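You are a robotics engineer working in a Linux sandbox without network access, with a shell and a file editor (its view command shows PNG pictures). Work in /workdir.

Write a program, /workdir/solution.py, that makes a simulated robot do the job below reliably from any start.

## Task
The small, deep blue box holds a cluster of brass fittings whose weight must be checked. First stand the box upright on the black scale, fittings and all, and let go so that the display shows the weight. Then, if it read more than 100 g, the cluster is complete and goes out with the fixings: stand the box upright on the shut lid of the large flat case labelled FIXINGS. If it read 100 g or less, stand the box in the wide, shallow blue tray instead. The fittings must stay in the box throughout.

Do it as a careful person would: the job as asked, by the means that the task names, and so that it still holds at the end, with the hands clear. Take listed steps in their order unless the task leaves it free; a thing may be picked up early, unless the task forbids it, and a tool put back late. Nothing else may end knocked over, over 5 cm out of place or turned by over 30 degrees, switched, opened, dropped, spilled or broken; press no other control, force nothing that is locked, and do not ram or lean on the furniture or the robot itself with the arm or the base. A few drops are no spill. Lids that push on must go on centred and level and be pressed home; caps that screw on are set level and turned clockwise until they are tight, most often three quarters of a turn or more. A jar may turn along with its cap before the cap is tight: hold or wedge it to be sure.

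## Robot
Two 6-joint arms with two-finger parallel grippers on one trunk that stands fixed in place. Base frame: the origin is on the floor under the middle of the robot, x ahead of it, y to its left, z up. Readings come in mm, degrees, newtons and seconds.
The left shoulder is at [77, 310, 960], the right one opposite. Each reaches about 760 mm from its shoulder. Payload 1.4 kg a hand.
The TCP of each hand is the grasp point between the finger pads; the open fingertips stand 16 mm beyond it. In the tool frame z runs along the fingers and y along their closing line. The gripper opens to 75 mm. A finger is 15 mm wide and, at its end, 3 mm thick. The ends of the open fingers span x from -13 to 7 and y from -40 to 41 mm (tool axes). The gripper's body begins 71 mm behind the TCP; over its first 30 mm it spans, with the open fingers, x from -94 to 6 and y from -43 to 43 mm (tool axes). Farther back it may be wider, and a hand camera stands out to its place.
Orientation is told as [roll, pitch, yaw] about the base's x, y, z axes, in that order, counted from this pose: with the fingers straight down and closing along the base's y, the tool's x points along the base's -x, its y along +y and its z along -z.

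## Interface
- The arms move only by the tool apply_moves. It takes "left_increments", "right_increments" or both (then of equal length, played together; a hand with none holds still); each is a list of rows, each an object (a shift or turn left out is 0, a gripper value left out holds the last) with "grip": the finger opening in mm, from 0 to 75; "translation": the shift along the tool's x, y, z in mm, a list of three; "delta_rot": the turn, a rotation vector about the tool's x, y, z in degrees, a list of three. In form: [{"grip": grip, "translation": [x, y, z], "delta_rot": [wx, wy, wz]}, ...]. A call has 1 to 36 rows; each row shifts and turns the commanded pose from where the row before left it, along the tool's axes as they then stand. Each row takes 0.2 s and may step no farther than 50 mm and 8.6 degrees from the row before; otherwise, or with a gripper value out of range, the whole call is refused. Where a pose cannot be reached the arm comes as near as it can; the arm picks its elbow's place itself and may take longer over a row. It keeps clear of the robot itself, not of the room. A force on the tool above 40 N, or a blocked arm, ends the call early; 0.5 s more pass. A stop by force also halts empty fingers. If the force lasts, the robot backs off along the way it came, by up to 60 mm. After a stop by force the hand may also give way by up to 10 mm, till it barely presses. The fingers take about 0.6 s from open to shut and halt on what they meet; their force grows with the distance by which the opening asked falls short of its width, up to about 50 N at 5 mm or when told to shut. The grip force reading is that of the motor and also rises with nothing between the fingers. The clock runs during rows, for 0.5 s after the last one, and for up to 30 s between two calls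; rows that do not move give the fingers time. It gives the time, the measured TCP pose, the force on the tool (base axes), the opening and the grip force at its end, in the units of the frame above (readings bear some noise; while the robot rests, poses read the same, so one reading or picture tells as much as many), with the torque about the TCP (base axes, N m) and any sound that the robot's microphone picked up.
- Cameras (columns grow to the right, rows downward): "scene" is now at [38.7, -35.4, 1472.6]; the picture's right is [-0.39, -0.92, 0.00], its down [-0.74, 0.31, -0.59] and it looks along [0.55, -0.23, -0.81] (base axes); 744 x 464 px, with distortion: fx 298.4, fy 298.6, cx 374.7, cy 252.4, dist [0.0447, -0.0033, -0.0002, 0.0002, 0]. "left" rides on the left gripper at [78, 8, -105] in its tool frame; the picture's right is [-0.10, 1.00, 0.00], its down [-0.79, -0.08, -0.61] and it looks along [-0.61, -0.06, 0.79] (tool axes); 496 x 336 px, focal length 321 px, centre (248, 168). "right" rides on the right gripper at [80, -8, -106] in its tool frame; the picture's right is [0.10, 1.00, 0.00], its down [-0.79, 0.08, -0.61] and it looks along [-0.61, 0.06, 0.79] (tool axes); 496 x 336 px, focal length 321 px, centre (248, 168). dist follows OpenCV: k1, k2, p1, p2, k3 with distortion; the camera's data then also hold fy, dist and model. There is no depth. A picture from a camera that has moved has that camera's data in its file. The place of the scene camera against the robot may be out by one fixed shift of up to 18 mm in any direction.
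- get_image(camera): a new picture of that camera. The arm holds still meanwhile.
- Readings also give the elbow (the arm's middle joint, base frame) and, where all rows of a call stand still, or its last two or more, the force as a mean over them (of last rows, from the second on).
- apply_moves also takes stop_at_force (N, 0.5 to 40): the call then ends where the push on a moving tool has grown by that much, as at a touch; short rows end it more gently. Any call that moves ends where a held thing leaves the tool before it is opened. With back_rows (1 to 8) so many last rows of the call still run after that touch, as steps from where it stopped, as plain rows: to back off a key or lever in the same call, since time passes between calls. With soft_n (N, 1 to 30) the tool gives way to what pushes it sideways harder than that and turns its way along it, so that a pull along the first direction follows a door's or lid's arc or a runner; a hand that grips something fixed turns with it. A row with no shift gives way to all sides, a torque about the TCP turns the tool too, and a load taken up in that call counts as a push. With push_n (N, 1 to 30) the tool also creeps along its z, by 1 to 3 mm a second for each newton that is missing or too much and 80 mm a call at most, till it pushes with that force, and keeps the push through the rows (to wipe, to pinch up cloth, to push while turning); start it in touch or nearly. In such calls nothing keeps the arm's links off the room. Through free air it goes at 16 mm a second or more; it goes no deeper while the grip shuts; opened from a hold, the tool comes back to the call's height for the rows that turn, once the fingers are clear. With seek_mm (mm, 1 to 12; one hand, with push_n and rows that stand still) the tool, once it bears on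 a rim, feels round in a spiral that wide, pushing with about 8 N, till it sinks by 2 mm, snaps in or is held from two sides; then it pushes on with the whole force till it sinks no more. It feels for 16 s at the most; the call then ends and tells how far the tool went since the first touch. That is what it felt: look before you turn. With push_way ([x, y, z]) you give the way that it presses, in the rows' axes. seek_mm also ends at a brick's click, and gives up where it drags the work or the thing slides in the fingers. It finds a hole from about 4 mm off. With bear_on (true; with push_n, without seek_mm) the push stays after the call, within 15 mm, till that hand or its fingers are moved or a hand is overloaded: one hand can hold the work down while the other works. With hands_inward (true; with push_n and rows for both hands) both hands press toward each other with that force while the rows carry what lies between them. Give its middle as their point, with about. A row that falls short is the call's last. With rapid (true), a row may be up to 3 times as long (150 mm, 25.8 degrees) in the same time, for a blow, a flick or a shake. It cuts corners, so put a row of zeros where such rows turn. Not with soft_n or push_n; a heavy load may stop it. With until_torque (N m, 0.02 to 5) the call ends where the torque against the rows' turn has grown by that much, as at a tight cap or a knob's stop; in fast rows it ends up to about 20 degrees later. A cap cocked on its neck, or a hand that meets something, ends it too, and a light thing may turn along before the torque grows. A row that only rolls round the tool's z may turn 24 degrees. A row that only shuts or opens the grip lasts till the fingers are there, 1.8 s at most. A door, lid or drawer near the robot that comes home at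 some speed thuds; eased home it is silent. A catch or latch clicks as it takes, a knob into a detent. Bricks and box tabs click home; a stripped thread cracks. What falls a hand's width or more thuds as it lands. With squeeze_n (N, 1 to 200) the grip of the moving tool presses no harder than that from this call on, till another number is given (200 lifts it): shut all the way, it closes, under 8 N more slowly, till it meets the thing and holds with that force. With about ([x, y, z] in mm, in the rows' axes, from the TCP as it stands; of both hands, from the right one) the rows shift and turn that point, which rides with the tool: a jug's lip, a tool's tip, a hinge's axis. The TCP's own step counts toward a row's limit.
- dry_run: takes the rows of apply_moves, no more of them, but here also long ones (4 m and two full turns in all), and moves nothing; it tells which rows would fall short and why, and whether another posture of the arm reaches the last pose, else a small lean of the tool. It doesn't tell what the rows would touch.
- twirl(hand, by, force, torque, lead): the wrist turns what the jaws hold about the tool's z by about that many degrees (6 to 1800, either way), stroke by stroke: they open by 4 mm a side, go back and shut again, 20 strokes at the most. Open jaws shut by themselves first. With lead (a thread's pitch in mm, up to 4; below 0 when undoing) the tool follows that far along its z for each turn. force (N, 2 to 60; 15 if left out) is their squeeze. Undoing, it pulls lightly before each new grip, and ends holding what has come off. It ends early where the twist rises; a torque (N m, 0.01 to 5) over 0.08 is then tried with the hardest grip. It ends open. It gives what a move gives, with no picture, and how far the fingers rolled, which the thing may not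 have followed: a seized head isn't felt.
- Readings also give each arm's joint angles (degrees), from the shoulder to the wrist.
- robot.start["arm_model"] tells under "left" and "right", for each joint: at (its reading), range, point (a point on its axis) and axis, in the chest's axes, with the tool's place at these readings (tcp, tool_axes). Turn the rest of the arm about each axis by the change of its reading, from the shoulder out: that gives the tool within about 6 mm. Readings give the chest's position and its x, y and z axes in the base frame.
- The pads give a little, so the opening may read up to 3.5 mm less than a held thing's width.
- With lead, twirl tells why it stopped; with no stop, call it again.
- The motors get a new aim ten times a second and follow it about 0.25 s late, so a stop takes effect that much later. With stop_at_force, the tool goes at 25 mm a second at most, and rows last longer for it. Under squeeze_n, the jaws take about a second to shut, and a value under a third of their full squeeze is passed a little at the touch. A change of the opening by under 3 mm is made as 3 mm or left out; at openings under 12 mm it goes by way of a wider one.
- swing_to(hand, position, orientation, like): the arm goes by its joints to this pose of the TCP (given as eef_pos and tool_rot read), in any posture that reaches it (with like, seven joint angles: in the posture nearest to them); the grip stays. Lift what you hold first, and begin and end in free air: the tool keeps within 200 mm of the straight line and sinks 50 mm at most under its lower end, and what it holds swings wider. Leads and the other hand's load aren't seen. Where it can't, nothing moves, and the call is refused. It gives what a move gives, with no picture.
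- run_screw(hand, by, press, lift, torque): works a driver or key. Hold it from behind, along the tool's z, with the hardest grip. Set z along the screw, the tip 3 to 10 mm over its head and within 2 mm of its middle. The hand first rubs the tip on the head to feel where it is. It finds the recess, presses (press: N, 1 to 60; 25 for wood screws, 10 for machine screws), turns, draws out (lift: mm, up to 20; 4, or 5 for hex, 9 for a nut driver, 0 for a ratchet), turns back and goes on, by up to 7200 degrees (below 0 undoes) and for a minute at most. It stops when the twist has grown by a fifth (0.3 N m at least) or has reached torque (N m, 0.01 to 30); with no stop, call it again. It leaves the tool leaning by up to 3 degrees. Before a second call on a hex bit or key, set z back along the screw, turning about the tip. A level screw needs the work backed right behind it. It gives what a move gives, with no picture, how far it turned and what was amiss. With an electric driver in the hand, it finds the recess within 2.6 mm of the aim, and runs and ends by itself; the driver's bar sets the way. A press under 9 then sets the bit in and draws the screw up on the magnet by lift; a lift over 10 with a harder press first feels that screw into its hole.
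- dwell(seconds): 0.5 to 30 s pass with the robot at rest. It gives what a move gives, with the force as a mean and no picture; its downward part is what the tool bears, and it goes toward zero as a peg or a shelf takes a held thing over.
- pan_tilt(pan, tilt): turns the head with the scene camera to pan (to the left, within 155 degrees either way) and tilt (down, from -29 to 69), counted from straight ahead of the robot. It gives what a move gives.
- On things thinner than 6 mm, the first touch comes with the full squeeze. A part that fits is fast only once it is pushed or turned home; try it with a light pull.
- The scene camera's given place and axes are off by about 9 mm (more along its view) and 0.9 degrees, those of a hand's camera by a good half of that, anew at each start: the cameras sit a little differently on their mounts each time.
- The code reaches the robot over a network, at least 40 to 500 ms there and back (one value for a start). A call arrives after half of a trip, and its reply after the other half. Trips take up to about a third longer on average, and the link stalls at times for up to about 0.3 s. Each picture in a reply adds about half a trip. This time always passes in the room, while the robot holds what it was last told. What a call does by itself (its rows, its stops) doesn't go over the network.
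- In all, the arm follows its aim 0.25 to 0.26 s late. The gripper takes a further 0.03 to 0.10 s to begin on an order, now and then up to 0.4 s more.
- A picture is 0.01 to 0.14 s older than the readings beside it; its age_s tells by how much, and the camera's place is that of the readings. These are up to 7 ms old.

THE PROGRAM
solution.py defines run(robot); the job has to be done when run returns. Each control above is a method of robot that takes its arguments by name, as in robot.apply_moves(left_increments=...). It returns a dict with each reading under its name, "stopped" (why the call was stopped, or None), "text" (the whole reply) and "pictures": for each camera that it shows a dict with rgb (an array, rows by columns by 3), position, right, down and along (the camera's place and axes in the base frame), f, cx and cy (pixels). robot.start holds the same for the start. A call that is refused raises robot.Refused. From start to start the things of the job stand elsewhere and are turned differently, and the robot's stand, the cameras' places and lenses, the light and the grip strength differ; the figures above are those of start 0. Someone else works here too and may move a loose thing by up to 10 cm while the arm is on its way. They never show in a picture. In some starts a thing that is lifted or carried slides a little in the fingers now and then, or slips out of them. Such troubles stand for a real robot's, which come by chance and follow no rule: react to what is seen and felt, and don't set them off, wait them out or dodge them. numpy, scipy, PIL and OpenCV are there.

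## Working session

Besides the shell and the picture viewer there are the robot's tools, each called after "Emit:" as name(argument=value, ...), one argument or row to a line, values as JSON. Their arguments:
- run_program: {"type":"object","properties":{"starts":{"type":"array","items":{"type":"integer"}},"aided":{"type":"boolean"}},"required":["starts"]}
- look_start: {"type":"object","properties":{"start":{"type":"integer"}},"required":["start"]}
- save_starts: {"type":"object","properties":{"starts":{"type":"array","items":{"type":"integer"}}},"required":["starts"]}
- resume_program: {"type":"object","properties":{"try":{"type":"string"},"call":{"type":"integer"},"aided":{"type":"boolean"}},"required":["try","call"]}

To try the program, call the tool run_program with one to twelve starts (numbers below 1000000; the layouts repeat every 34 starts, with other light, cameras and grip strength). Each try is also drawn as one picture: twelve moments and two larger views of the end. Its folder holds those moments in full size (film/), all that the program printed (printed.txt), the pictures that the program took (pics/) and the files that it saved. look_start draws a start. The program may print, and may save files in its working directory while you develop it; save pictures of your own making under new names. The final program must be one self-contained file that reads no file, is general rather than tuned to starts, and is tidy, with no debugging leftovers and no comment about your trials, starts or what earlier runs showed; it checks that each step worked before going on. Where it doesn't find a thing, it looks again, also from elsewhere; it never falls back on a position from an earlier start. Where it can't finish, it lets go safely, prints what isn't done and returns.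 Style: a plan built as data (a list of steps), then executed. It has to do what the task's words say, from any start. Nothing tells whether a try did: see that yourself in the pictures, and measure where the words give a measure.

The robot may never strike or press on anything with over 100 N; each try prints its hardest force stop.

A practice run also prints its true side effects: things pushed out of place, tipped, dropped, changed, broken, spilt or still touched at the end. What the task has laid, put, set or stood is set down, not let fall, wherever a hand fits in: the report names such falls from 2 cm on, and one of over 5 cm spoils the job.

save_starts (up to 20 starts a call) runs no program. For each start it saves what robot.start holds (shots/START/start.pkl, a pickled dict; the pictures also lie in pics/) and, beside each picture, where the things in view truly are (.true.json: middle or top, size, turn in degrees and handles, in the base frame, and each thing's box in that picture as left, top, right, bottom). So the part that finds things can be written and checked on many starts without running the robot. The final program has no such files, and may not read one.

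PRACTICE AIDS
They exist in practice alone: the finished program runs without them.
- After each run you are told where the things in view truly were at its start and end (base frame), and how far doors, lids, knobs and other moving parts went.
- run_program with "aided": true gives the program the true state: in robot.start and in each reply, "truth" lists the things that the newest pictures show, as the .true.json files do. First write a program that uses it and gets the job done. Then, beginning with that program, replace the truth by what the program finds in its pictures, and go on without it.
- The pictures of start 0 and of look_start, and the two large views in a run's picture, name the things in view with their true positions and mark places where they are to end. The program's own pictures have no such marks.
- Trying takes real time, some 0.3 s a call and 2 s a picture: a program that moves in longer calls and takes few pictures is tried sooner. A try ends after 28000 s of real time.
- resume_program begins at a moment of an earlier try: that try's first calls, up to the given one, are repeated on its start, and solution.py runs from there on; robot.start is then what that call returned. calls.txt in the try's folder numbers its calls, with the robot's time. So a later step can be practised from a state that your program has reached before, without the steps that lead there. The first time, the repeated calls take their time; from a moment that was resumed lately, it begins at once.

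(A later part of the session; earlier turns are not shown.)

```bash
cd /workdir && sed -n 1,420p solution.py
```

```text
"""Weigh the small blue box on the scale and put it where its weight says.

Lengths are in mm and angles in degrees, in the base frame unless told otherwise.
The head camera finds the things; the hand camera, calibrated on the fingertips,
guides each grasp, watches the box in the fingers and reads the display.
"""
from contextlib import suppress
from dataclasses import dataclass, replace
from itertools import islice, product, takewhile
from typing import Callable

import cv2
import numpy as np
from scipy.ndimage import map_coordinates
from scipy.optimize import least_squares
from scipy.spatial.transform import Rotation

# The bench and the things on it. Rectangles are (x, y, length, width) in the thing's own frame.
BENCH_Z = 735.0
WORK_AREA = (200.0, 1050.0, -600.0, 700.0)
BOX_L, BOX_W, BOX_H = 95.0, 58.0, 70.0
SCALE_L, SCALE_W, SCALE_Z = 170.0, 220.0, BENCH_Z + 18
DISPLAY = (0.0, -89.0, 62.0, 27.0)
LID_L, LID_W, LID_Z = 412.0, 336.0, BENCH_Z + 75
LABEL = (0.0, -30.0, 130.0, 104.0)
LATCH = (67.0, -177.0, 76.0, 38.0)
LID_PADS = ((168.0, 77.0, 72.0, 160.0), (168.0, -116.0, 72.0, 88.0))
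TRAY_L, TRAY_W, TRAY_H, TRAY_FLOOR_Z = 200.0, 140.0, 35.0, BENCH_Z + 4
CLUTTER_Z = BENCH_Z + 50
LIMIT_G = 100

# Outline of one open finger as its camera sees it, in tool axes; FINGER[3] is the tip.
FINGER = np.array([[15.7, 52.3, -51.5], [12.4, 42.2, -18.3], [9.4, 39.4, 12.5], [8.5, 37.5, 13.5],
                   [0, 37.5, 13.7], [-4.6, 37.5, 12.5], [-18, 37.5, -5], [-28, 37.5, -19]])
GRIPPER = np.array([[x, y, z] for y in (-55, 55) for x, z in ((-13, 16), (8, 16), (-94, -71), (-94, -101), (35, -101))])
CAMERA_RADIUS = 22.0
OPEN = 75.0
UP = np.array([0.0, 0.0, 1.0])
FINGERS_DOWN = np.diag([-1.0, 1.0, -1.0])


class Failed(Exception):
    """A step cannot be done."""


class Setback(Exception):
    """Something went amiss that a fresh look and another attempt may put right."""


# ---------------------------------------------------------------- geometry

def turn(rotvec):
    return Rotation.from_rotvec(rotvec, degrees=True).as_matrix()


def rotvec_of(matrix):
    return Rotation.from_matrix(matrix).as_rotvec(degrees=True)


def tool_axes(azimuth, tilt):
    """Fingers leaning from straight down towards the azimuth, closing horizontally."""
    return turn([0, 0, azimuth]) @ turn([0, -tilt, 0]) @ FINGERS_DOWN


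def heading(azimuth):
    return np.array([np.cos(np.radians(azimuth)), np.sin(np.radians(azimuth)), 0.0])


def azimuth_of(vector):
    return float(np.degrees(np.arctan2(vector[1], vector[0])))


def wrap(angle, period=360.0):
    return (angle + period / 2) % period - period / 2


def rounded_rect(length, width, radius):
    arc = np.linspace(0, np.pi / 2, 4)
    return np.vstack([np.c_[sx * (length / 2 - radius) + radius * np.cos(arc + k * np.pi / 2),
                            sy * (width / 2 - radius) + radius * np.sin(arc + k * np.pi / 2)]
                      for k, (sx, sy) in enumerate(((1, 1), (-1, 1), (-1, -1), (1, -1)))])


def ring(length, width, radius, z):
    outline = rounded_rect(length, width, radius)
    return np.c_[outline, np.full(len(outline), z)]


def prism(length, width, height, radius):
    return np.vstack([ring(length, width, radius, 0), ring(length, width, radius, height)])


BOX_SHAPE = prism(BOX_L, BOX_W, BOX_H, 4)
BOX_MOUTH = ring(BOX_L - 5, BOX_W - 5, 3, BOX_H)
TRAY_SHAPE = prism(TRAY_L, TRAY_W, TRAY_H, 10)


@dataclass
class Pose:
    """A frame: its origin and its axes (columns)."""
    at: np.ndarray
    axes: np.ndarray

    @staticmethod
    def upright(at, yaw):
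        return Pose(np.array(at, float), turn([0, 0, yaw]))

    @property
    def yaw(self):
        return azimuth_of(self.axes[:, 0])

    def place(self, points):
        return np.asarray(points, float) @ self.axes.T + self.at

    def local(self, points):
        return (np.asarray(points, float) - self.at) @ self.axes

    def inverse(self):
        return Pose(-self.at @ self.axes, self.axes.T)

    def shifted(self, shift):
        return Pose(self.at + shift, self.axes)

    def towards(self, other, part):
        return Pose(self.at + part * (other.at - self.at), turn(part * rotvec_of(other.axes @ self.axes.T)) @ self.axes)

    def __matmul__(self, other):
        return Pose(self.place(other.at), self.axes @ other.axes)


ORIGIN = Pose(np.zeros(3), np.eye(3))


@dataclass
class View:
    """A picture with the pose and lens of its camera."""
    rgb: np.ndarray
    pose: Pose
    matrix: np.ndarray
    dist: np.ndarray

    @staticmethod
    def of(picture):
        axes = Rotation.from_matrix(np.array([picture[k] for k in ("right", "down", "along")], float).T)
        matrix = np.array([[picture["f"], 0, picture["cx"] - 0.5],
                           [0, picture.get("fy", picture["f"]), picture["cy"] - 0.5], [0, 0, 1]])
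        return View(np.asarray(picture["rgb"]), Pose(np.array(picture["position"], float), axes.as_matrix()),
                    matrix, np.array(picture.get("dist", np.zeros(5)), float))

    def project(self, points):
        local = self.pose.local(points)
        xy = local[..., :2] / np.maximum(local[..., 2:], 1.0)
        r2 = np.minimum((xy ** 2).sum(-1, keepdims=True), 4)
        xy = xy * (1 + self.dist[0] * r2 + self.dist[1] * r2 ** 2 + self.dist[4] * r2 ** 3)
        return xy * np.diag(self.matrix)[:2] + self.matrix[:2, 2]

    def rays(self, pixels):
        xy = cv2.undistortPoints(np.asarray(pixels, float).reshape(-1, 1, 2), self.matrix, self.dist)[:, 0]
        return np.c_[xy, np.ones(len(xy))] @ self.pose.axes.T

    def on_level(self, pixels, z):
        rays = self.rays(pixels)
        return self.pose.at + rays * ((z - self.pose.at[2]) / np.minimum(rays[:, 2:], -1e-3))

    def flatten(self, image, frame, xs, ys, interpolation=cv2.INTER_LINEAR):
        """The image as it lies on the grid xs by ys in the frame's plane."""
        x, y = np.meshgrid(xs, ys)
        pixels = self.project(frame.place(np.dstack([x, y, 0 * x]))).astype(np.float32)
        return cv2.remap(image, pixels[..., 0], pixels[..., 1], interpolation)


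# ---------------------------------------------------------------- finding things

def balanced(rgb, blur):
    """The picture, smoothed and freed of its colour cast; most of the room is grey."""
    image = cv2.GaussianBlur(rgb.astype(np.float32), (0, 0), blur)
    sample = image[::4, ::4].reshape(-1, 3) + 1
    sample = sample[(sample.min(1) > 25) & (sample.max(1) < 240) & (sample.max(1) < 1.5 * sample.min(1))]
    cast = np.median(sample / sample.mean(1, keepdims=True), axis=0) if len(sample) > 200 else np.ones(3)
    return np.minimum(image / cast, 250 / cast.max()).astype(np.float32)


def blueness(rgb):
    """From 0 (not blue) to 1 (surely blue)."""
    image = balanced(rgb, 0.8)
    red, green, blue = cv2.split(image)
    strength = np.minimum(blue - red, 2.5 * (blue - green)) / (blue + red + 14)
    return np.clip((strength - 0.12) / 0.16, 0, 1)


def hull_of(pixels):
    return pixels[cv2.convexHull(pixels.astype(np.float32), returnPoints=False)[:, 0]]


def along_line(pixels, step, closed=True):
    """Evenly spaced points on a polyline, with their normals (outward on a hull)."""
    start, end = (pixels, np.roll(pixels, -1, 0)) if closed else (pixels[:-1], pixels[1:])
    lengths = np.linalg.norm(end - start, axis=1) + 1e-9
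    marks = np.r_[0, np.cumsum(lengths)]
    stations = np.linspace(0, marks[-1], int(min(marks[-1] / step, 600)) + 3)[1:-1]
    i = np.searchsorted(marks, stations) - 1
    tangents = (end - start)[i] / lengths[i, None]
    return start[i] + tangents * (stations - marks[i])[:, None], np.c_[tangents[:, 1], -tangents[:, 0]]


def outside_hull(pixels, points):
    """Signed distance of points from the convex hull of pixels."""
    hull = hull_of(pixels)
    edges = np.roll(hull, -1, 0) - hull
    normals = np.c_[edges[:, 1], -edges[:, 0]] / (np.linalg.norm(edges, axis=1, keepdims=True) + 1e-9)
    return (points @ normals.T - (hull * normals).sum(1)).max(1)


def filled(size, pixels):
    mask = np.zeros(size, np.uint8)
    cv2.fillConvexPoly(mask, np.round(np.clip(hull_of(pixels), -4000, 4000) * 8).astype(np.int32), 1, shift=3)
    return mask


def edges_near(field, pixels, reach, sign=1, hidden=None):
    """Where the field falls (sign -1: rises) outward across the hull, and how many places were tried."""
    points, normals = along_line(hull_of(pixels), 3)
    offsets = np.arange(-reach - 1, reach + 1.01, 0.5)
    probes = points[:, None] + normals[:, None] * offsets[:, None]
    tried = ((points > 2) & (points < np.array(field.shape[::-1]) - 3)).all(1)
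    if hidden is not None:
        tried &= map_coordinates(hidden, [points[:, 1], points[:, 0]], order=0) == 0
    profile = sign * map_coordinates(field, [probes[..., 1], probes[..., 0]], order=1, mode="nearest")
    fall = profile[:, :-4] - profile[:, 4:]
    found = tried & (fall.max(1) > 7)
    return (points + normals * offsets[2:-2][fall.argmax(1), None])[found], int(tried.sum())


def blue_template(size, body, mouth, border):
    """Weights that favour blue on the walls of an open-topped shape, given in pixels, and none around it."""
    body, mouth = filled(size, body).astype(np.float32), filled(size, mouth).astype(np.float32)
    halo = cv2.dilate(body, cv2.getStructuringElement(cv2.MORPH_ELLIPSE, (2 * int(border) + 1,) * 2)) - body
    walls = body * (1 - 0.8 * mouth)
    return walls / max(walls.sum(), 1) - halo / max(halo.sum(), 1)


def box_likeness(view, blue, pose):
    """How well the blue in a picture matches the box at this pose, up to 1; a glossy top may mirror its foot."""
    body, mouth, mirror = (view.project(pose.place(part)) for part in (BOX_SHAPE, BOX_MOUTH, BOX_SHAPE * [1, 1, -0.5]))
    template = blue_template(blue.shape, body, mouth if sees_mouth(view, pose) else mouth[:3], 16)
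    return float((blue * np.where(filled(blue.shape, mirror), np.maximum(template, 0), template)).sum())


def sees_mouth(view, box):
    return box.local(view.pose.at)[2] > BOX_H + 5


def match_blue(view, blue, shape, mouth, near, yaws, radius, hidden=None):
    """Best upright place of a blue, open-topped shape within radius (mm) of near: (score, pose)."""
    evidence = (2 * blue - 1) * (1 if hidden is None else 1 - hidden)
    middle = np.array(near, float) + UP * shape[:, 2].max() / 2
    depth = max(view.pose.local(middle)[2], 60.0)
    zoom = min(1.0, 0.5 * depth / view.matrix[0, 0])
    evidence = cv2.resize(evidence.astype(np.float32), None, fx=zoom, fy=zoom, interpolation=cv2.INTER_AREA)
    pixels_per_mm = zoom * view.matrix[0, 0] / depth
    span = int(np.linalg.norm(shape, axis=1).max() * pixels_per_mm * 1.5) + 8
    reach = int(radius * pixels_per_mm) + 2
    centre = view.project(middle)
    corner = np.round((centre + 0.5) * zoom - 0.5) - span
    size = (2 * span + 1, 2 * span + 1)
    window = cv2.warpAffine(evidence, np.c_[np.eye(2), reach - corner], (size[0] + 2 * reach,) * 2)
    best = (-1.0, None, 0.0)
    for yaw in yaws:
        pose = Pose.upright(near, yaw)
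        parts = [(view.project(pose.place(part)) + 0.5) * zoom - 0.5 - corner for part in (shape, mouth)]
        template = blue_template(size, *parts, 7 * pixels_per_mm + 1)
        _, score, _, spot = cv2.minMaxLoc(cv2.matchTemplate(window, template, cv2.TM_CCORR))
        if score / 2 > best[0]:
            best = (score / 2, centre + (np.array(spot) - reach) / zoom, yaw)
    score, pixel, yaw = best
    return score, Pose.upright(np.r_[view.on_level(pixel, middle[2])[0, :2], near[2]], yaw)


def fit_box(view, model, spreads, reaches, hidden=None):
    """Fit the box's outline and mouth to the picture's blue edges.

    model(x) gives the box's pose for parameters x, each of which may stray from 0 by about its spread.
    Returns x and the share of the visible outline that lies on an edge.
    """
    image = balanced(view.rgb, 0.7)
    field = image[..., 2] - image[..., 0]
    x, share = np.zeros(len(spreads)), 0.0
    for reach in reaches:
        outline, tried = edges_near(field, view.project(model(x).place(BOX_SHAPE)), reach, 1, hidden)
        mouth = edges_near(field, view.project(model(x).place(BOX_MOUTH)), reach, -1, hidden)[0]
        if not sees_mouth(view, model(x)):
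            mouth = mouth[:0]
        if len(outline) < 12:
            return x, 0.0
        weight, slack = 6 / np.sqrt(len(outline)), max(1.0, reach / 3)

        def misfit(x):
            pose = model(x)
            gaps = np.r_[outside_hull(view.project(pose.place(BOX_SHAPE)), outline),
                         outside_hull(view.project(pose.place(BOX_MOUTH)), mouth)] / slack
            gaps = np.sign(gaps) * np.sqrt(np.log1p(gaps ** 2))
            gaps[len(outline):] *= 0.3
            return np.r_[weight * gaps, x / spreads]

        x = least_squares(misfit, x, x_scale=spreads, max_nfev=15).x
        off = np.abs(outside_hull(view.project(model(x).place(BOX_SHAPE)), outline))
        share = np.sum(off < max(2, 0.75 * reach)) / tried
    return x, share


def in_work_area(point):
    return WORK_AREA[0] < point[0] < WORK_AREA[1] and WORK_AREA[2] < point[1] < WORK_AREA[3]


def blue_spots(view, blue, z):
    """Places at height z where sizeable blue patches lie."""
    count, _, stats, centres = cv2.connectedComponentsWithStats((blue > 0.5).astype(np.uint8))
    spots = [view.on_level(centres[i], z)[0] for i in range(1, count) if stats[i, cv2.CC_STAT_AREA] > 60]
    return [spot for spot in spots if in_work_area(spot)]


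def box_near(view, blue, point, least_score):
    """The (quality, pose) of the box, if a head picture shows it standing upright near this point."""
    pose = Pose.upright(point, 0)
    for radius in (60, 20):
        score, pose = match_blue(view, blue, BOX_SHAPE, BOX_MOUTH, pose.at, np.arange(0, 180, 10), radius)

    def model(x):
        return Pose.upright(pose.at + [x[0], x[1], 0], pose.yaw + x[2])

    if score > least_score:
        x, share = fit_box(view, model, np.array([20.0, 20, 20]), (3, 2, 2))
        if share > 0.65:
            yield score + share, model(x)


def find_boxes(view, z):
    """Every (quality, pose) at which the box seems to stand at height z."""
    blue = blueness(view.rgb)
    for spot in blue_spots(view, blue, z + BOX_H / 2):
        yield from box_near(view, blue, np.r_[spot[:2], z], 0.55)


def find_box_in_tray(view, tray):
    """Blue on blue, the box shows by its walls, which are brighter than the tray's floor."""
    shine = balanced(view.rgb, 0.6)[..., 2]
    low, high = np.percentile(shine[filled(shine.shape, view.project(tray.place(TRAY_SHAPE))) > 0], (50, 80))
    walls = blueness(view.rgb) * np.clip((shine - low) / (high - low + 1), 0, 1)
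    return box_near(view, walls, np.r_[tray.at[:2], TRAY_FLOOR_Z], 0.45)


def find_tray(view):
    """The tray's foot, its x pointing away from the robot."""
    blue = blueness(view.rgb)
    best = (0.7, None)
    for spot in blue_spots(view, blue, BENCH_Z + TRAY_H / 2):
        pose, yaws = Pose.upright(np.r_[spot[:2], BENCH_Z], 0), azimuth_of(spot) + np.arange(-90, 90, 3)
        for radius in (100, 20):
            score, pose = match_blue(view, blue, TRAY_SHAPE, TRAY_SHAPE / 100, pose.at, yaws, radius)
        best = max(best, (score, pose), key=lambda found: found[0])
    return best[1]


def find_clutter(view):
    """Points on the top of the yellow things that lie about, such as the roll of tape."""
    red, green, blue = cv2.split(balanced(view.rgb, 1.5))
    yellow = (2 * green - red - blue > 0.24 * (green + 15)) & (red > 0.85 * green)
    rows, columns = np.nonzero(yellow[::3, ::3])
    return view.on_level(3 * np.c_[np.r_[0, columns], np.r_[0, rows]], CLUTTER_Z)


def match_flat(view, fields, z, rate):
    """Best pose of a flat pattern at height z: (score, pose).

    rate(mean) scores every place at once; mean(name, rect) averages a field over a rectangle of the pattern.
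    """
    def search(centre, half, step, yaws):
        grid = np.arange(-half, half + step / 2, step)
        flat = view.flatten(np.dstack(list(fields.values())), Pose.upright(centre, 0), grid, grid)
        middle, size = (len(grid) - 1) / 2, (len(grid),) * 2
        best = (-np.inf, None)
        for yaw in yaws:
            turned = cv2.warpAffine(flat, cv2.getRotationMatrix2D((middle, middle), float(yaw), 1), size)
            layers = dict(zip(fields, cv2.split(turned)))

            def mean(name, rect):
                window = tuple(2 * int(side / step / 2) + 1 for side in rect[2:])
                shift = np.array([[1, 0, -rect[0] / step], [0, 1, -rect[1] / step]])
                return cv2.warpAffine(cv2.blur(layers[name], window), shift, size)

            _, score, _, (column, row) = cv2.minMaxLoc(rate(mean))
            if score > best[0]:
                best = (score, Pose.upright(Pose.upright(centre, yaw).place([grid[column], grid[row], 0]), yaw))
        return best

    _, rough = search([np.mean(WORK_AREA[:2]), np.mean(WORK_AREA[2:]), z], 750, 6, np.arange(0, 360, 6))
    return search(rough.at, 260, 2, rough.yaw + np.arange(-6, 6.1, 1.5))


def shade_fields(view):
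    """Per-pixel cues, judged against the typical brightness of the work area."""
    image = balanced(view.rgb, 0.6)
    grey = image.mean(2)
    area = view.flatten(grey, Pose.upright([0, 0, BENCH_Z], 0), np.arange(400, 900, 10), np.arange(-300, 400, 10))
    shade = np.log((grey + 5) / (np.median(area[area > 0]) + 5)) if area.any() else 0 * grey
    known = 1 - cv2.dilate(blueness(view.rgb), np.ones((3, 3)))
    yellow = (np.minimum(image[..., 0], 1.3 * image[..., 1]) - image[..., 2]) / (image[..., 0] + 15)
    return {"shade": shade, "dark": np.clip(-(shade + 0.65) / 0.3, -1, 1) * known,
            "yellow": np.clip((yellow - 0.45) / 0.2, 0, 1)}


def find_scale(view):
    """The scale's top: a black plate with a pale display at one end and a maker's name at the other."""
    def rate(mean):
        sides = [(s * (SCALE_L / 2 + 12), 0, 14, SCALE_W - 40) for s in (-1, 1)]
        ends = [(0, s * (SCALE_W / 2 + 12), SCALE_L - 40, 14) for s in (-1, 1)]
        border = sum(mean("dark", rect) for rect in sides + ends) / 4
        plate = mean("dark", (0, 5, SCALE_L - 6, SCALE_W - 70))
        corners = sum(mean("dark", (s * 58, t * 88, 40, 34)) for s in (-1, 1) for t in (-1, 1)) / 4
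        return 0.35 * plate + 0.2 * corners - 0.3 * border - 0.15 * mean("dark", DISPLAY)
```

```bash
cd /workdir && sed -n 420,800p solution.py
```

```text
        return 0.35 * plate + 0.2 * corners - 0.3 * border - 0.15 * mean("dark", DISPLAY)

    score, pose = match_flat(view, shade_fields(view), SCALE_Z, rate)
    return pose if score > 0.66 else None


def find_lid(view):
    """The case's lid: a white, lettered label, a yellow latch and two dark pads."""
    def rate(mean):
        x, y, length, width = LABEL
        paper = mean("shade", (x, y - 20, length - 8, width - 48))
        around = [(x - length / 2 - 10, y, 14, width), (x + length / 2 + 10, y, 14, width),
                  (x, y - width / 2 - 10, length, 14), (x, y + width / 2 + 10, length, 14)]
        label = sum(np.clip(paper - mean("shade", rect), -0.3, 0.3) for rect in around) / 1.2
        pads = sum(np.clip(paper - mean("shade", rect), 0, 1) for rect in LID_PADS) / 2
        return 0.5 * label + 0.35 * mean("yellow", LATCH) + 0.15 * pads

    score, pose = match_flat(view, shade_fields(view), LID_Z, rate)
    return pose if score > 0.55 else None


def follow(before, pose, size, after):
    """Where a thing seen at pose in one head picture lies in a later one, which may hide half of it; or None."""
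    step, reach = 3.0, 50

    def slopes(view, frame, margin):
        xs, ys = (step * np.arange(-n, n + 1) for n in (side / 2 // step + margin for side in size))
        flat = cv2.GaussianBlur(np.log(view.flatten(view.rgb, frame, xs, ys).mean(2, np.float32) + 15), (0, 0), 0.8)
        slope = np.dstack([cv2.Sobel(flat, -1, 1, 0), cv2.Sobel(flat, -1, 0, 1)]) / 8
        return slope / np.sqrt((slope ** 2).sum(2, keepdims=True) + 0.06 ** 2)

    pattern = slopes(before, pose, 3)
    best = (0.25, None)
    for yaw in range(-45, 46, 3):
        frame = Pose.upright(pose.at, pose.yaw + yaw)
        scores = cv2.matchTemplate(slopes(after, frame, 3 + reach), pattern, cv2.TM_CCORR) / (pattern ** 2).sum()
        _, score, _, spot = cv2.minMaxLoc(scores)
        if score > best[0]:
            best = (score, Pose(frame.place([*(step * (np.array(spot) - reach)), 0]), frame.axes))
        if yaw == 0:
            unmoved = scores[reach, reach]
    return pose if unmoved > 0.85 * best[0] else best[1]


def fingertip_shift(views):
    """How far the hand camera truly sits from its given place, from the open fingers in its pictures.

    The views are in tool axes. Returns the shift and how well the fingers matched (0 to 1).
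    """
    directions = []
    for view in views:
        image = cv2.GaussianBlur(np.sqrt(view.rgb.astype(np.float32) + 4), (0, 0), 0.9)
        gx, gy = cv2.Sobel(image, -1, 1, 0) / 8, cv2.Sobel(image, -1, 0, 1) / 8
        xx, xy, yy = (gx * gx).mean(2), (gx * gy).mean(2), (gy * gy).mean(2)
        directions.append(np.array([xx - yy, 2 * xy]) / (xx + yy + 0.015))
    directions = np.mean(directions, axis=0)
    tips = np.array([FINGER[3] * [1, side, 1] for side in (-1, 1)])

    def camera(shift):
        return replace(views[0], pose=views[0].pose.shifted(shift))

    shift = np.zeros(3)
    for reach in (48, 6, 3):
        seen, scores = [], []
        for side in (-1, 1):
            outline = camera(shift).project(FINGER * [1, side, 1])
            points, normals = along_line(outline, 2, closed=False)
            weights = 1 / (1 + np.linalg.norm(points - outline[3], axis=1) / 40)
            votes = sum(weight * factor * cv2.getRectSubPix(layer, (2 * reach + 1,) * 2, tuple(point))
                        for point, (nx, ny), weight in zip(points, normals, weights / weights.sum())
                        for layer, factor in zip(directions, (nx * nx - ny * ny, 2 * nx * ny)))
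            _, score, _, spot = cv2.minMaxLoc(votes)
            seen.append(outline[3] + spot - reach)
            scores.append(score)
        shift = least_squares(lambda s: (camera(s).project(tips) - seen).ravel(), shift).x
    return shift, min(scores)


# ---------------------------------------------------------------- reading the display

GLYPH_ART = """
.:+++:.. ..:++... .:++++.. .:++++.. ...:++:. :++++++. .:++++.. +++++++: .:++++:. .:+++:.. ........
:##+##:. .+###:.. :##+##+. :##+##+. ...+##:. :##++::. .+#+##+. +++++##: :##:+#+. :##+##:. ........
:#+.:#+. :++##:.. +#+.:##. +#:.:#+. ..:###:. :#+..... :#+.:+:. ....:#+. +#+.:##: +#:.:#+. .:::::::
+#:.:##. ..:##:.. .:..:##. ....:#+. .:#++#:. +#+::... +#:..... ....+#:. +#+.:#+. +#:.:##: :###+##+
+#:..##: ..:##:.. ....+#+. ..::+#:. .+#:+#:. +#####:. +#++#+:. ...:#+.. :+#++#:. +#:.:##: +#+::##+
+#:..##: ..:##:.. ...+##:. ..+##+.. :#+.+#:. +#+:+##: +##++#+. ..:##:.. .+###+:. +##:+##: ##:..+#+
+#:..##: ..:##:.. ..+#+:.. ...:+#+. +#:.+#:. .:..:##: +#+.:##: ..:#+... +#+.:##: .+##+##: ##:..+#+
+#:.:##: ..:##:.. .+#+:... .:..:##: #######+ .....+#: +#:..##: ..+#:... ##:..##: ....:##: ##:..+#+
:#+.:#+. ..:##:.. :##:.... +#:.:##: :+++##+: ++:.:##: +#+.:##: .:##:... +#:.:##: :+:.:#+. ##+.:##+
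:##+##:. :++##++: +##++++: +##+##+. ....+#:. +##+##+. :##++#+. .:##:... +##:+#+. :##+##:. +##++##+
.:+##+.. :+++##+: ++++##+: .+###+:. ....++:. .+###+:. .:+##+:. .:++.... .:+##+:. .:###:.. .+##++#+
........ ........ ........ ........ ........ ........ ........ ........ ........ ........ .::..+#:
........ ........ ........ ........ ........ ........ ........ ........ ........ ........ :#+::##:
........ ........ ........ ........ ........ ........ ........ ........ ........ ........ :+####:.
"""
GLYPHS = {sign: np.float32([[".:+#".index(dot) / 3 for dot in line.split()[i]] for line in GLYPH_ART.split("\n")[1:-1]])
          for i, sign in enumerate("0123456789g")}


def display_ink(view, scale):
    """The display, straightened at 2 pixels a mm, as ink from 0 to 1; None unless all of it shows."""
    length, width = (int(2 * side) for side in DISPLAY[2:])
    grid = np.arange(-70, 70, 0.5)
    frame = Pose(scale.place([*DISPLAY[:2], 0]), scale.axes)
    flat = view.flatten(view.rgb.astype(np.float32), frame, grid, -grid, cv2.INTER_CUBIC)
    paleness = np.minimum(flat[..., 1], 1.3 * flat[..., 0])
    blank = cv2.morphologyEx(paleness, cv2.MORPH_CLOSE, cv2.getStructuringElement(cv2.MORPH_ELLIPSE, (19, 19)))
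    template = cv2.GaussianBlur(np.pad(np.ones((width, length), np.float32), 10), (0, 0), 1.5)
    corner = cv2.minMaxLoc(cv2.matchTemplate(blank, template, cv2.TM_CCOEFF))[3]
    warp = np.float32([[1, 0, corner[0]], [0, 1, corner[1]]])
    try:
        for blur in (15, 3):
            likeness, warp = cv2.findTransformECC(template, blank, warp, cv2.MOTION_AFFINE, (3, 60, 1e-4), None, blur)
    except cv2.error:
        return None
    ink = np.clip(1 - paleness / np.maximum(blank, 1), 0, 1)
    ink = cv2.warpAffine(ink, warp, template.shape[::-1], flags=cv2.INTER_LINEAR | cv2.WARP_INVERSE_MAP)
    return np.pad(ink[13:-13, 13:-13], 3) if likeness > 0.85 else None


def read_grams(ink):
    """The centred number before the "g", or None where a digit is in doubt."""
    def likeness(image, pattern):
        return cv2.matchTemplate(image, pattern, cv2.TM_CCOEFF_NORMED).max()

    readings = []
    for count, blur in product(range(1, 5), (0.8, 1.4, 2.0)):
        glyphs = {sign: cv2.GaussianBlur(cv2.resize(glyph, (16, 28)), (0, 0), blur, borderType=cv2.BORDER_CONSTANT)
                  for sign, glyph in GLYPHS.items()}
        zoom = 16 / min(23.7, 104 / (count + 1.6))
        size = (16 * count + 26 + 28, 28 + 6)
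        text = cv2.getRectSubPix(cv2.resize(ink, None, fx=zoom, fy=zoom, interpolation=cv2.INTER_AREA), size,
                                 tuple(np.array(ink.shape[::-1]) * zoom / 2 - 0.5))
        text = cv2.GaussianBlur(text, (0, 0), 0.6)
        ranks = [sorted((likeness(text[:, 12 + 16 * i:32 + 16 * i], glyphs[digit]), digit) for digit in "0123456789")
                 for i in range(count)]
        digits = "".join(rank[-1][1] for rank in ranks)
        gap = np.zeros((28, 9), np.float32)
        whole = likeness(text, np.hstack([gap, *(glyphs[digit] for digit in digits), gap, glyphs["g"], gap]))
        readings.append((whole, min(rank[-1][0] - rank[-2][0] for rank in ranks), int(digits)))
    whole, lead, grams = max(readings)
    return grams if whole > 0.8 and lead > 0.02 else None


# ---------------------------------------------------------------- the arm

class Kinematics:
    """One arm's joints, for telling which poses it reaches and how."""

    def __init__(self, start, side):
        model = start["arm_model"][side]
        used = self.used = [low < high for low, high in model["range"]]
        chest = Pose(np.array(start["chest position"], float), np.array(start["chest axes"], float).T)
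        self.zero, self.range = np.array(model["at"])[used], np.array(model["range"])[used]
        self.points = chest.place(np.array(model["point"])[used])
        self.axes = np.array(model["axis"])[used] @ chest.axes.T
        self.axes /= np.linalg.norm(self.axes, axis=1, keepdims=True)
        axes = Rotation.from_matrix(np.array(model["tool_axes"]).T).as_matrix()
        self.tool = chest @ Pose(np.array(model["tcp"]), axes)
        self.base = self.points[0]
        self.range = self.range + [3, -3]
        self.range[2, 0] = 34  # a straighter arm sways

    def forward(self, angles):
        frame, points, axes = ORIGIN, [], []
        for rotation, point, axis in zip(turn(self.axes * (angles - self.zero)[:, None]), self.points, self.axes):
            points.append(frame.place(point))
            axes.append(frame.axes @ axis)
            frame = frame @ Pose(point - rotation @ point, rotation)
        return frame @ self.tool, np.array(points), np.array(axes)

    def solve(self, pose):
        """The joint angles for this pose, or None if it is out of reach."""
        angles = np.array([azimuth_of(pose.at - self.base) * self.axes[0, 2], 45, 75, 35, 90, 0])
        misses = [np.inf]
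        while len(misses) < 6 or misses[-1] < 0.9 * misses[-3]:
            tool, points, axes = self.forward(angles)
            error = np.r_[pose.at - tool.at, 200 * np.radians(rotvec_of(pose.axes @ tool.axes.T))]
            misses.append(np.linalg.norm(error))
            if misses[-1] < 0.7:
                return angles
            jacobian = np.vstack([np.cross(axes, tool.at - points).T, 200 * axes.T])
            step = np.linalg.solve(jacobian.T @ jacobian + 50 * np.eye(6), jacobian.T @ error)
            angles = np.clip(angles + np.degrees(step) * min(1, 0.5 / np.abs(step).max()), *self.range.T)
        return None


class Hand:
    """One arm with its gripper and camera. Its poses are corrected by what its camera has shown."""

    def __init__(self, robot, side):
        self.robot, self.side = robot, side
        self.kinematics = Kinematics(robot.start, side)
        self.reply = robot.start
        self.aim = self.read_pose  # the commanded pose, which the soft joints trail
        self.lean = np.eye(3)  # true tool axes in the axes that are read
        self.lean_spread = 3.5
        self.camera_shift = np.zeros(3)
        self.lens = self.in_tool_axes(robot.start["pictures"][side])
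        self.fingertip_views = [self.lens]

    def reading(self, name):
        return self.reply[f"{self.side}_{name}"]

    @property
    def read_pose(self):
        axes = Rotation.from_euler("xyz", self.reading("tool_rot"), degrees=True).as_matrix() @ FINGERS_DOWN
        return Pose(np.array(self.reading("eef_pos"), float), axes)

    @property
    def pose(self):
        return Pose(self.read_pose.at, self.read_pose.axes @ self.lean)

    def as_read(self, pose):
        return Pose(pose.at, pose.axes @ self.lean.T)

    def reaches(self, *poses):
        return all(self.kinematics.solve(self.as_read(pose)) is not None for pose in poses)

    def is_near(self, pose):
        return np.linalg.norm(self.pose.at - pose.at) < 35

    def holds_box(self):
        return abs(self.reading("grip_width") - BOX_W) < 6

    def bearing(self, point):
        return azimuth_of(point - self.kinematics.base)

    def send(self, rows):
        for first in range(0, len(rows), 36):
            self.reply = self.robot.apply_moves(**{f"{self.side}_increments": rows[first:first + 36]})
            if self.reply["stopped"]:
                self.aim = self.read_pose
                raise Setback(f"the {self.side} arm was stopped: {self.reply['stopped']}")
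            if "out of reach" in self.reply["text"]:
                self.aim = self.read_pose
                return

    def trace(self, path, speed):
        """Move the commanded pose along path(0 to 1), easing in and out; speed in mm a second."""
        steps = [path(t).inverse() @ path(t + 0.1) for t in np.arange(0, 0.95, 0.1)]
        count = int(15 * max(max(np.linalg.norm(step.at) / (0.2 * speed), np.linalg.norm(rotvec_of(step.axes)) / 7.5)
                             for step in steps)) + 1
        rows = []
        for t in np.arange(1, count + 1) / count:
            there = path(t * t * (3 - 2 * t))
            step, self.aim = self.aim.inverse() @ there, there
            rows.append({"translation": step.at.tolist(), "delta_rot": rotvec_of(step.axes).tolist()})
        self.send(rows)

    def steer(self, aim, speed):
        origin = self.aim
        self.trace(lambda t: origin.towards(aim, t), speed)

    def swing(self, pose, speed=200):
        """Through free air by the joints, which keeps each within its range all the way."""
        first = np.array(self.reading("joint angles"))[self.kinematics.used]
        last = self.kinematics.solve(self.as_read(pose))
        if last is None:
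            raise Setback(f"the {self.side} arm does not reach that far")
        gap = self.kinematics.forward(first)[0].inverse() @ self.aim
        self.trace(lambda t: self.kinematics.forward(first + t * (last - first))[0] @ gap.towards(ORIGIN, t), speed)

    def go(self, pose, speed):
        """In a straight line, aiming higher by what the arm will sag."""
        sag = np.interp(pose.at[2] - self.pose.at[2], (10, 50), (6, 20))
        self.steer(self.as_read(pose).shifted(UP * sag), speed)

    def shift(self, vector, speed=80):
        self.steer(self.aim.shifted(vector), speed)

    def correct(self, pose, speed=80):
        """Move by as much as the tool is off the pose."""
        here = self.pose
        self.steer(Pose(self.aim.at + pose.at - here.at, pose.axes @ here.axes.T @ self.aim.axes), speed)

    def settle(self, pose, tolerance):
        """Take up what the soft joints fell short by."""
        for _ in range(3):
            if np.linalg.norm(pose.at - self.pose.at) > tolerance and np.linalg.norm(self.aim.at - self.pose.at) < 32:
                self.correct(pose)

    def grip(self, opening):
        self.send([{"grip": opening}, {}])

    def in_tool_axes(self, picture):
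        view = View.of(picture)
        return replace(view, pose=(self.read_pose.inverse() @ view.pose).shifted(self.camera_shift))

    def picture(self):
        """A new picture, with the camera's pose in tool axes."""
        self.reply = self.robot.dwell(seconds=0.5)
        return self.in_tool_axes(self.robot.get_image(camera=self.side)["pictures"][self.side])

    def calibrate(self):
        """Find the camera's true place from the fingertips; True if they showed clearly."""
        self.camera_shift = np.zeros(3)
        self.fingertip_views.append(self.picture())
        self.camera_shift, quality = fingertip_shift(self.fingertip_views)
        self.lens = replace(self.lens, pose=self.fingertip_views[-1].pose.shifted(self.camera_shift))
        return quality > 0.5

    def viewpoint(self, point, pixel, distance, axes):
        """The pose with these axes from which the camera sees the point at that pixel and distance."""
        ray = self.lens.rays([pixel])[0]
        return Pose(point - axes @ (self.lens.pose.at + distance * ray / np.linalg.norm(ray)), axes)

    def underside(self, pose):
        """The lowest point of the camera, with the tool at this pose."""
        return pose.place(self.lens.pose.at) - UP * CAMERA_RADIUS

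    def hidden(self):
        """The part of the camera's picture that the gripper covers."""
        view, size = self.lens, self.lens.rgb.shape[:2]
        mask = np.zeros(size, np.uint8)
        finger = np.vstack([FINGER, [17, 60, -66], [-45, 37.5, -45]]) - [0, (OPEN - self.reading("grip_width")) / 2, 0]
        for side in (-1, 1):
            outline = view.project(finger[[-2, *range(len(FINGER)), -1]] * [1, side, 1])
            cv2.fillPoly(mask, [np.round(outline).astype(np.int32)], 1)
        mask[int(0.78 * size[0]):] = 1
        return cv2.dilate(mask, np.ones((7, 7), np.uint8))


# ---------------------------------------------------------------- the job

@dataclass(frozen=True)
class Thing:
    """Something that the box can stand on or in."""
    name: str
    find: Callable
    size: tuple  # length and width
    floor: float  # the height at which the box stands there
    rim: float  # the height that it must clear on its way

    def covers(self, pose, point, margin=0.0):
        return bool(np.all(np.abs(pose.local(point)[:2]) < np.array(self.size) / 2 + margin))


@dataclass(frozen=True)
class Site:
    """A place for the box on a thing, in that thing's frame."""
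    thing: Thing
    spot: tuple  # the best place for its middle
    room: tuple  # the rectangle that it must keep within
    skew: float = 0.0  # how far it is turned towards the other arm, for that one to take it on

    def has_room(self, pose, box, slack=0.0):
        corners = pose.local(box.place(BOX_SHAPE))[:, :2] - self.room[:2]
        return bool(np.all(np.abs(corners) < np.array(self.room[2:]) / 2 + slack))


SCALE = Thing("scale", find_scale, (SCALE_L, SCALE_W), SCALE_Z, SCALE_Z)
LID = Thing("lid", find_lid, (LID_L, LID_W), LID_Z - 4, LID_Z)  # its label stands 9 mm higher than the rest
TRAY = Thing("tray", find_tray, (TRAY_L, TRAY_W), TRAY_FLOOR_Z, BENCH_Z + TRAY_H)
THINGS = (SCALE, LID, TRAY)

ON_SCALE = Site(SCALE, (0, 18), (0, 18, 150, 164))
ON_LABEL = Site(LID, (0, -30), (0, -26, 150, 152))
ON_LID_CORNER = Site(LID, (-118, -100), (-130, -70, 150, 200), skew=10)
IN_TRAY = Site(TRAY, (-30, 6), (0, 0, 178, 118))

PARKED = {"right": Pose(np.array([200.0, -560, 1000]), tool_axes(-60, 0)),
          "left": Pose(np.array([260.0, 500, 1000]), tool_axes(40, 0))}
HEAD_TURNS = ((5, 54), (-15, 54), (25, 50), (5, 42), (0, 64))

# Ways to grip the box by its long sides, the surest first:
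# (cost, tilt of the fingers, how far short of the box's middle, height over its foot).
GRIPS = sorted((0.4 * tilt + 0.05 * back ** 2 + 0.8 * height, tilt, back, height) for tilt, back, height in
               [*product((20, 28, 36, 43, 50, 55, 60, 63), (0, 12), (32, 39, 46, 53)), (55, 24, 53), (60, 24, 53)])
STOPOVER_COST = 40
HOVER = BOX_H + 44  # of the open fingers over the box's foot
CLEARANCE = 42.0  # of the carried box over what it passes: room to slide in the fingers, yet not far to fall
LEAST_DEPTH = 10.0  # of the grip point under the rim, for a sure hold


class Job:
    """What is known of the bench, and the steps that act on it."""

    def __init__(self, robot):
        self.robot = robot
```

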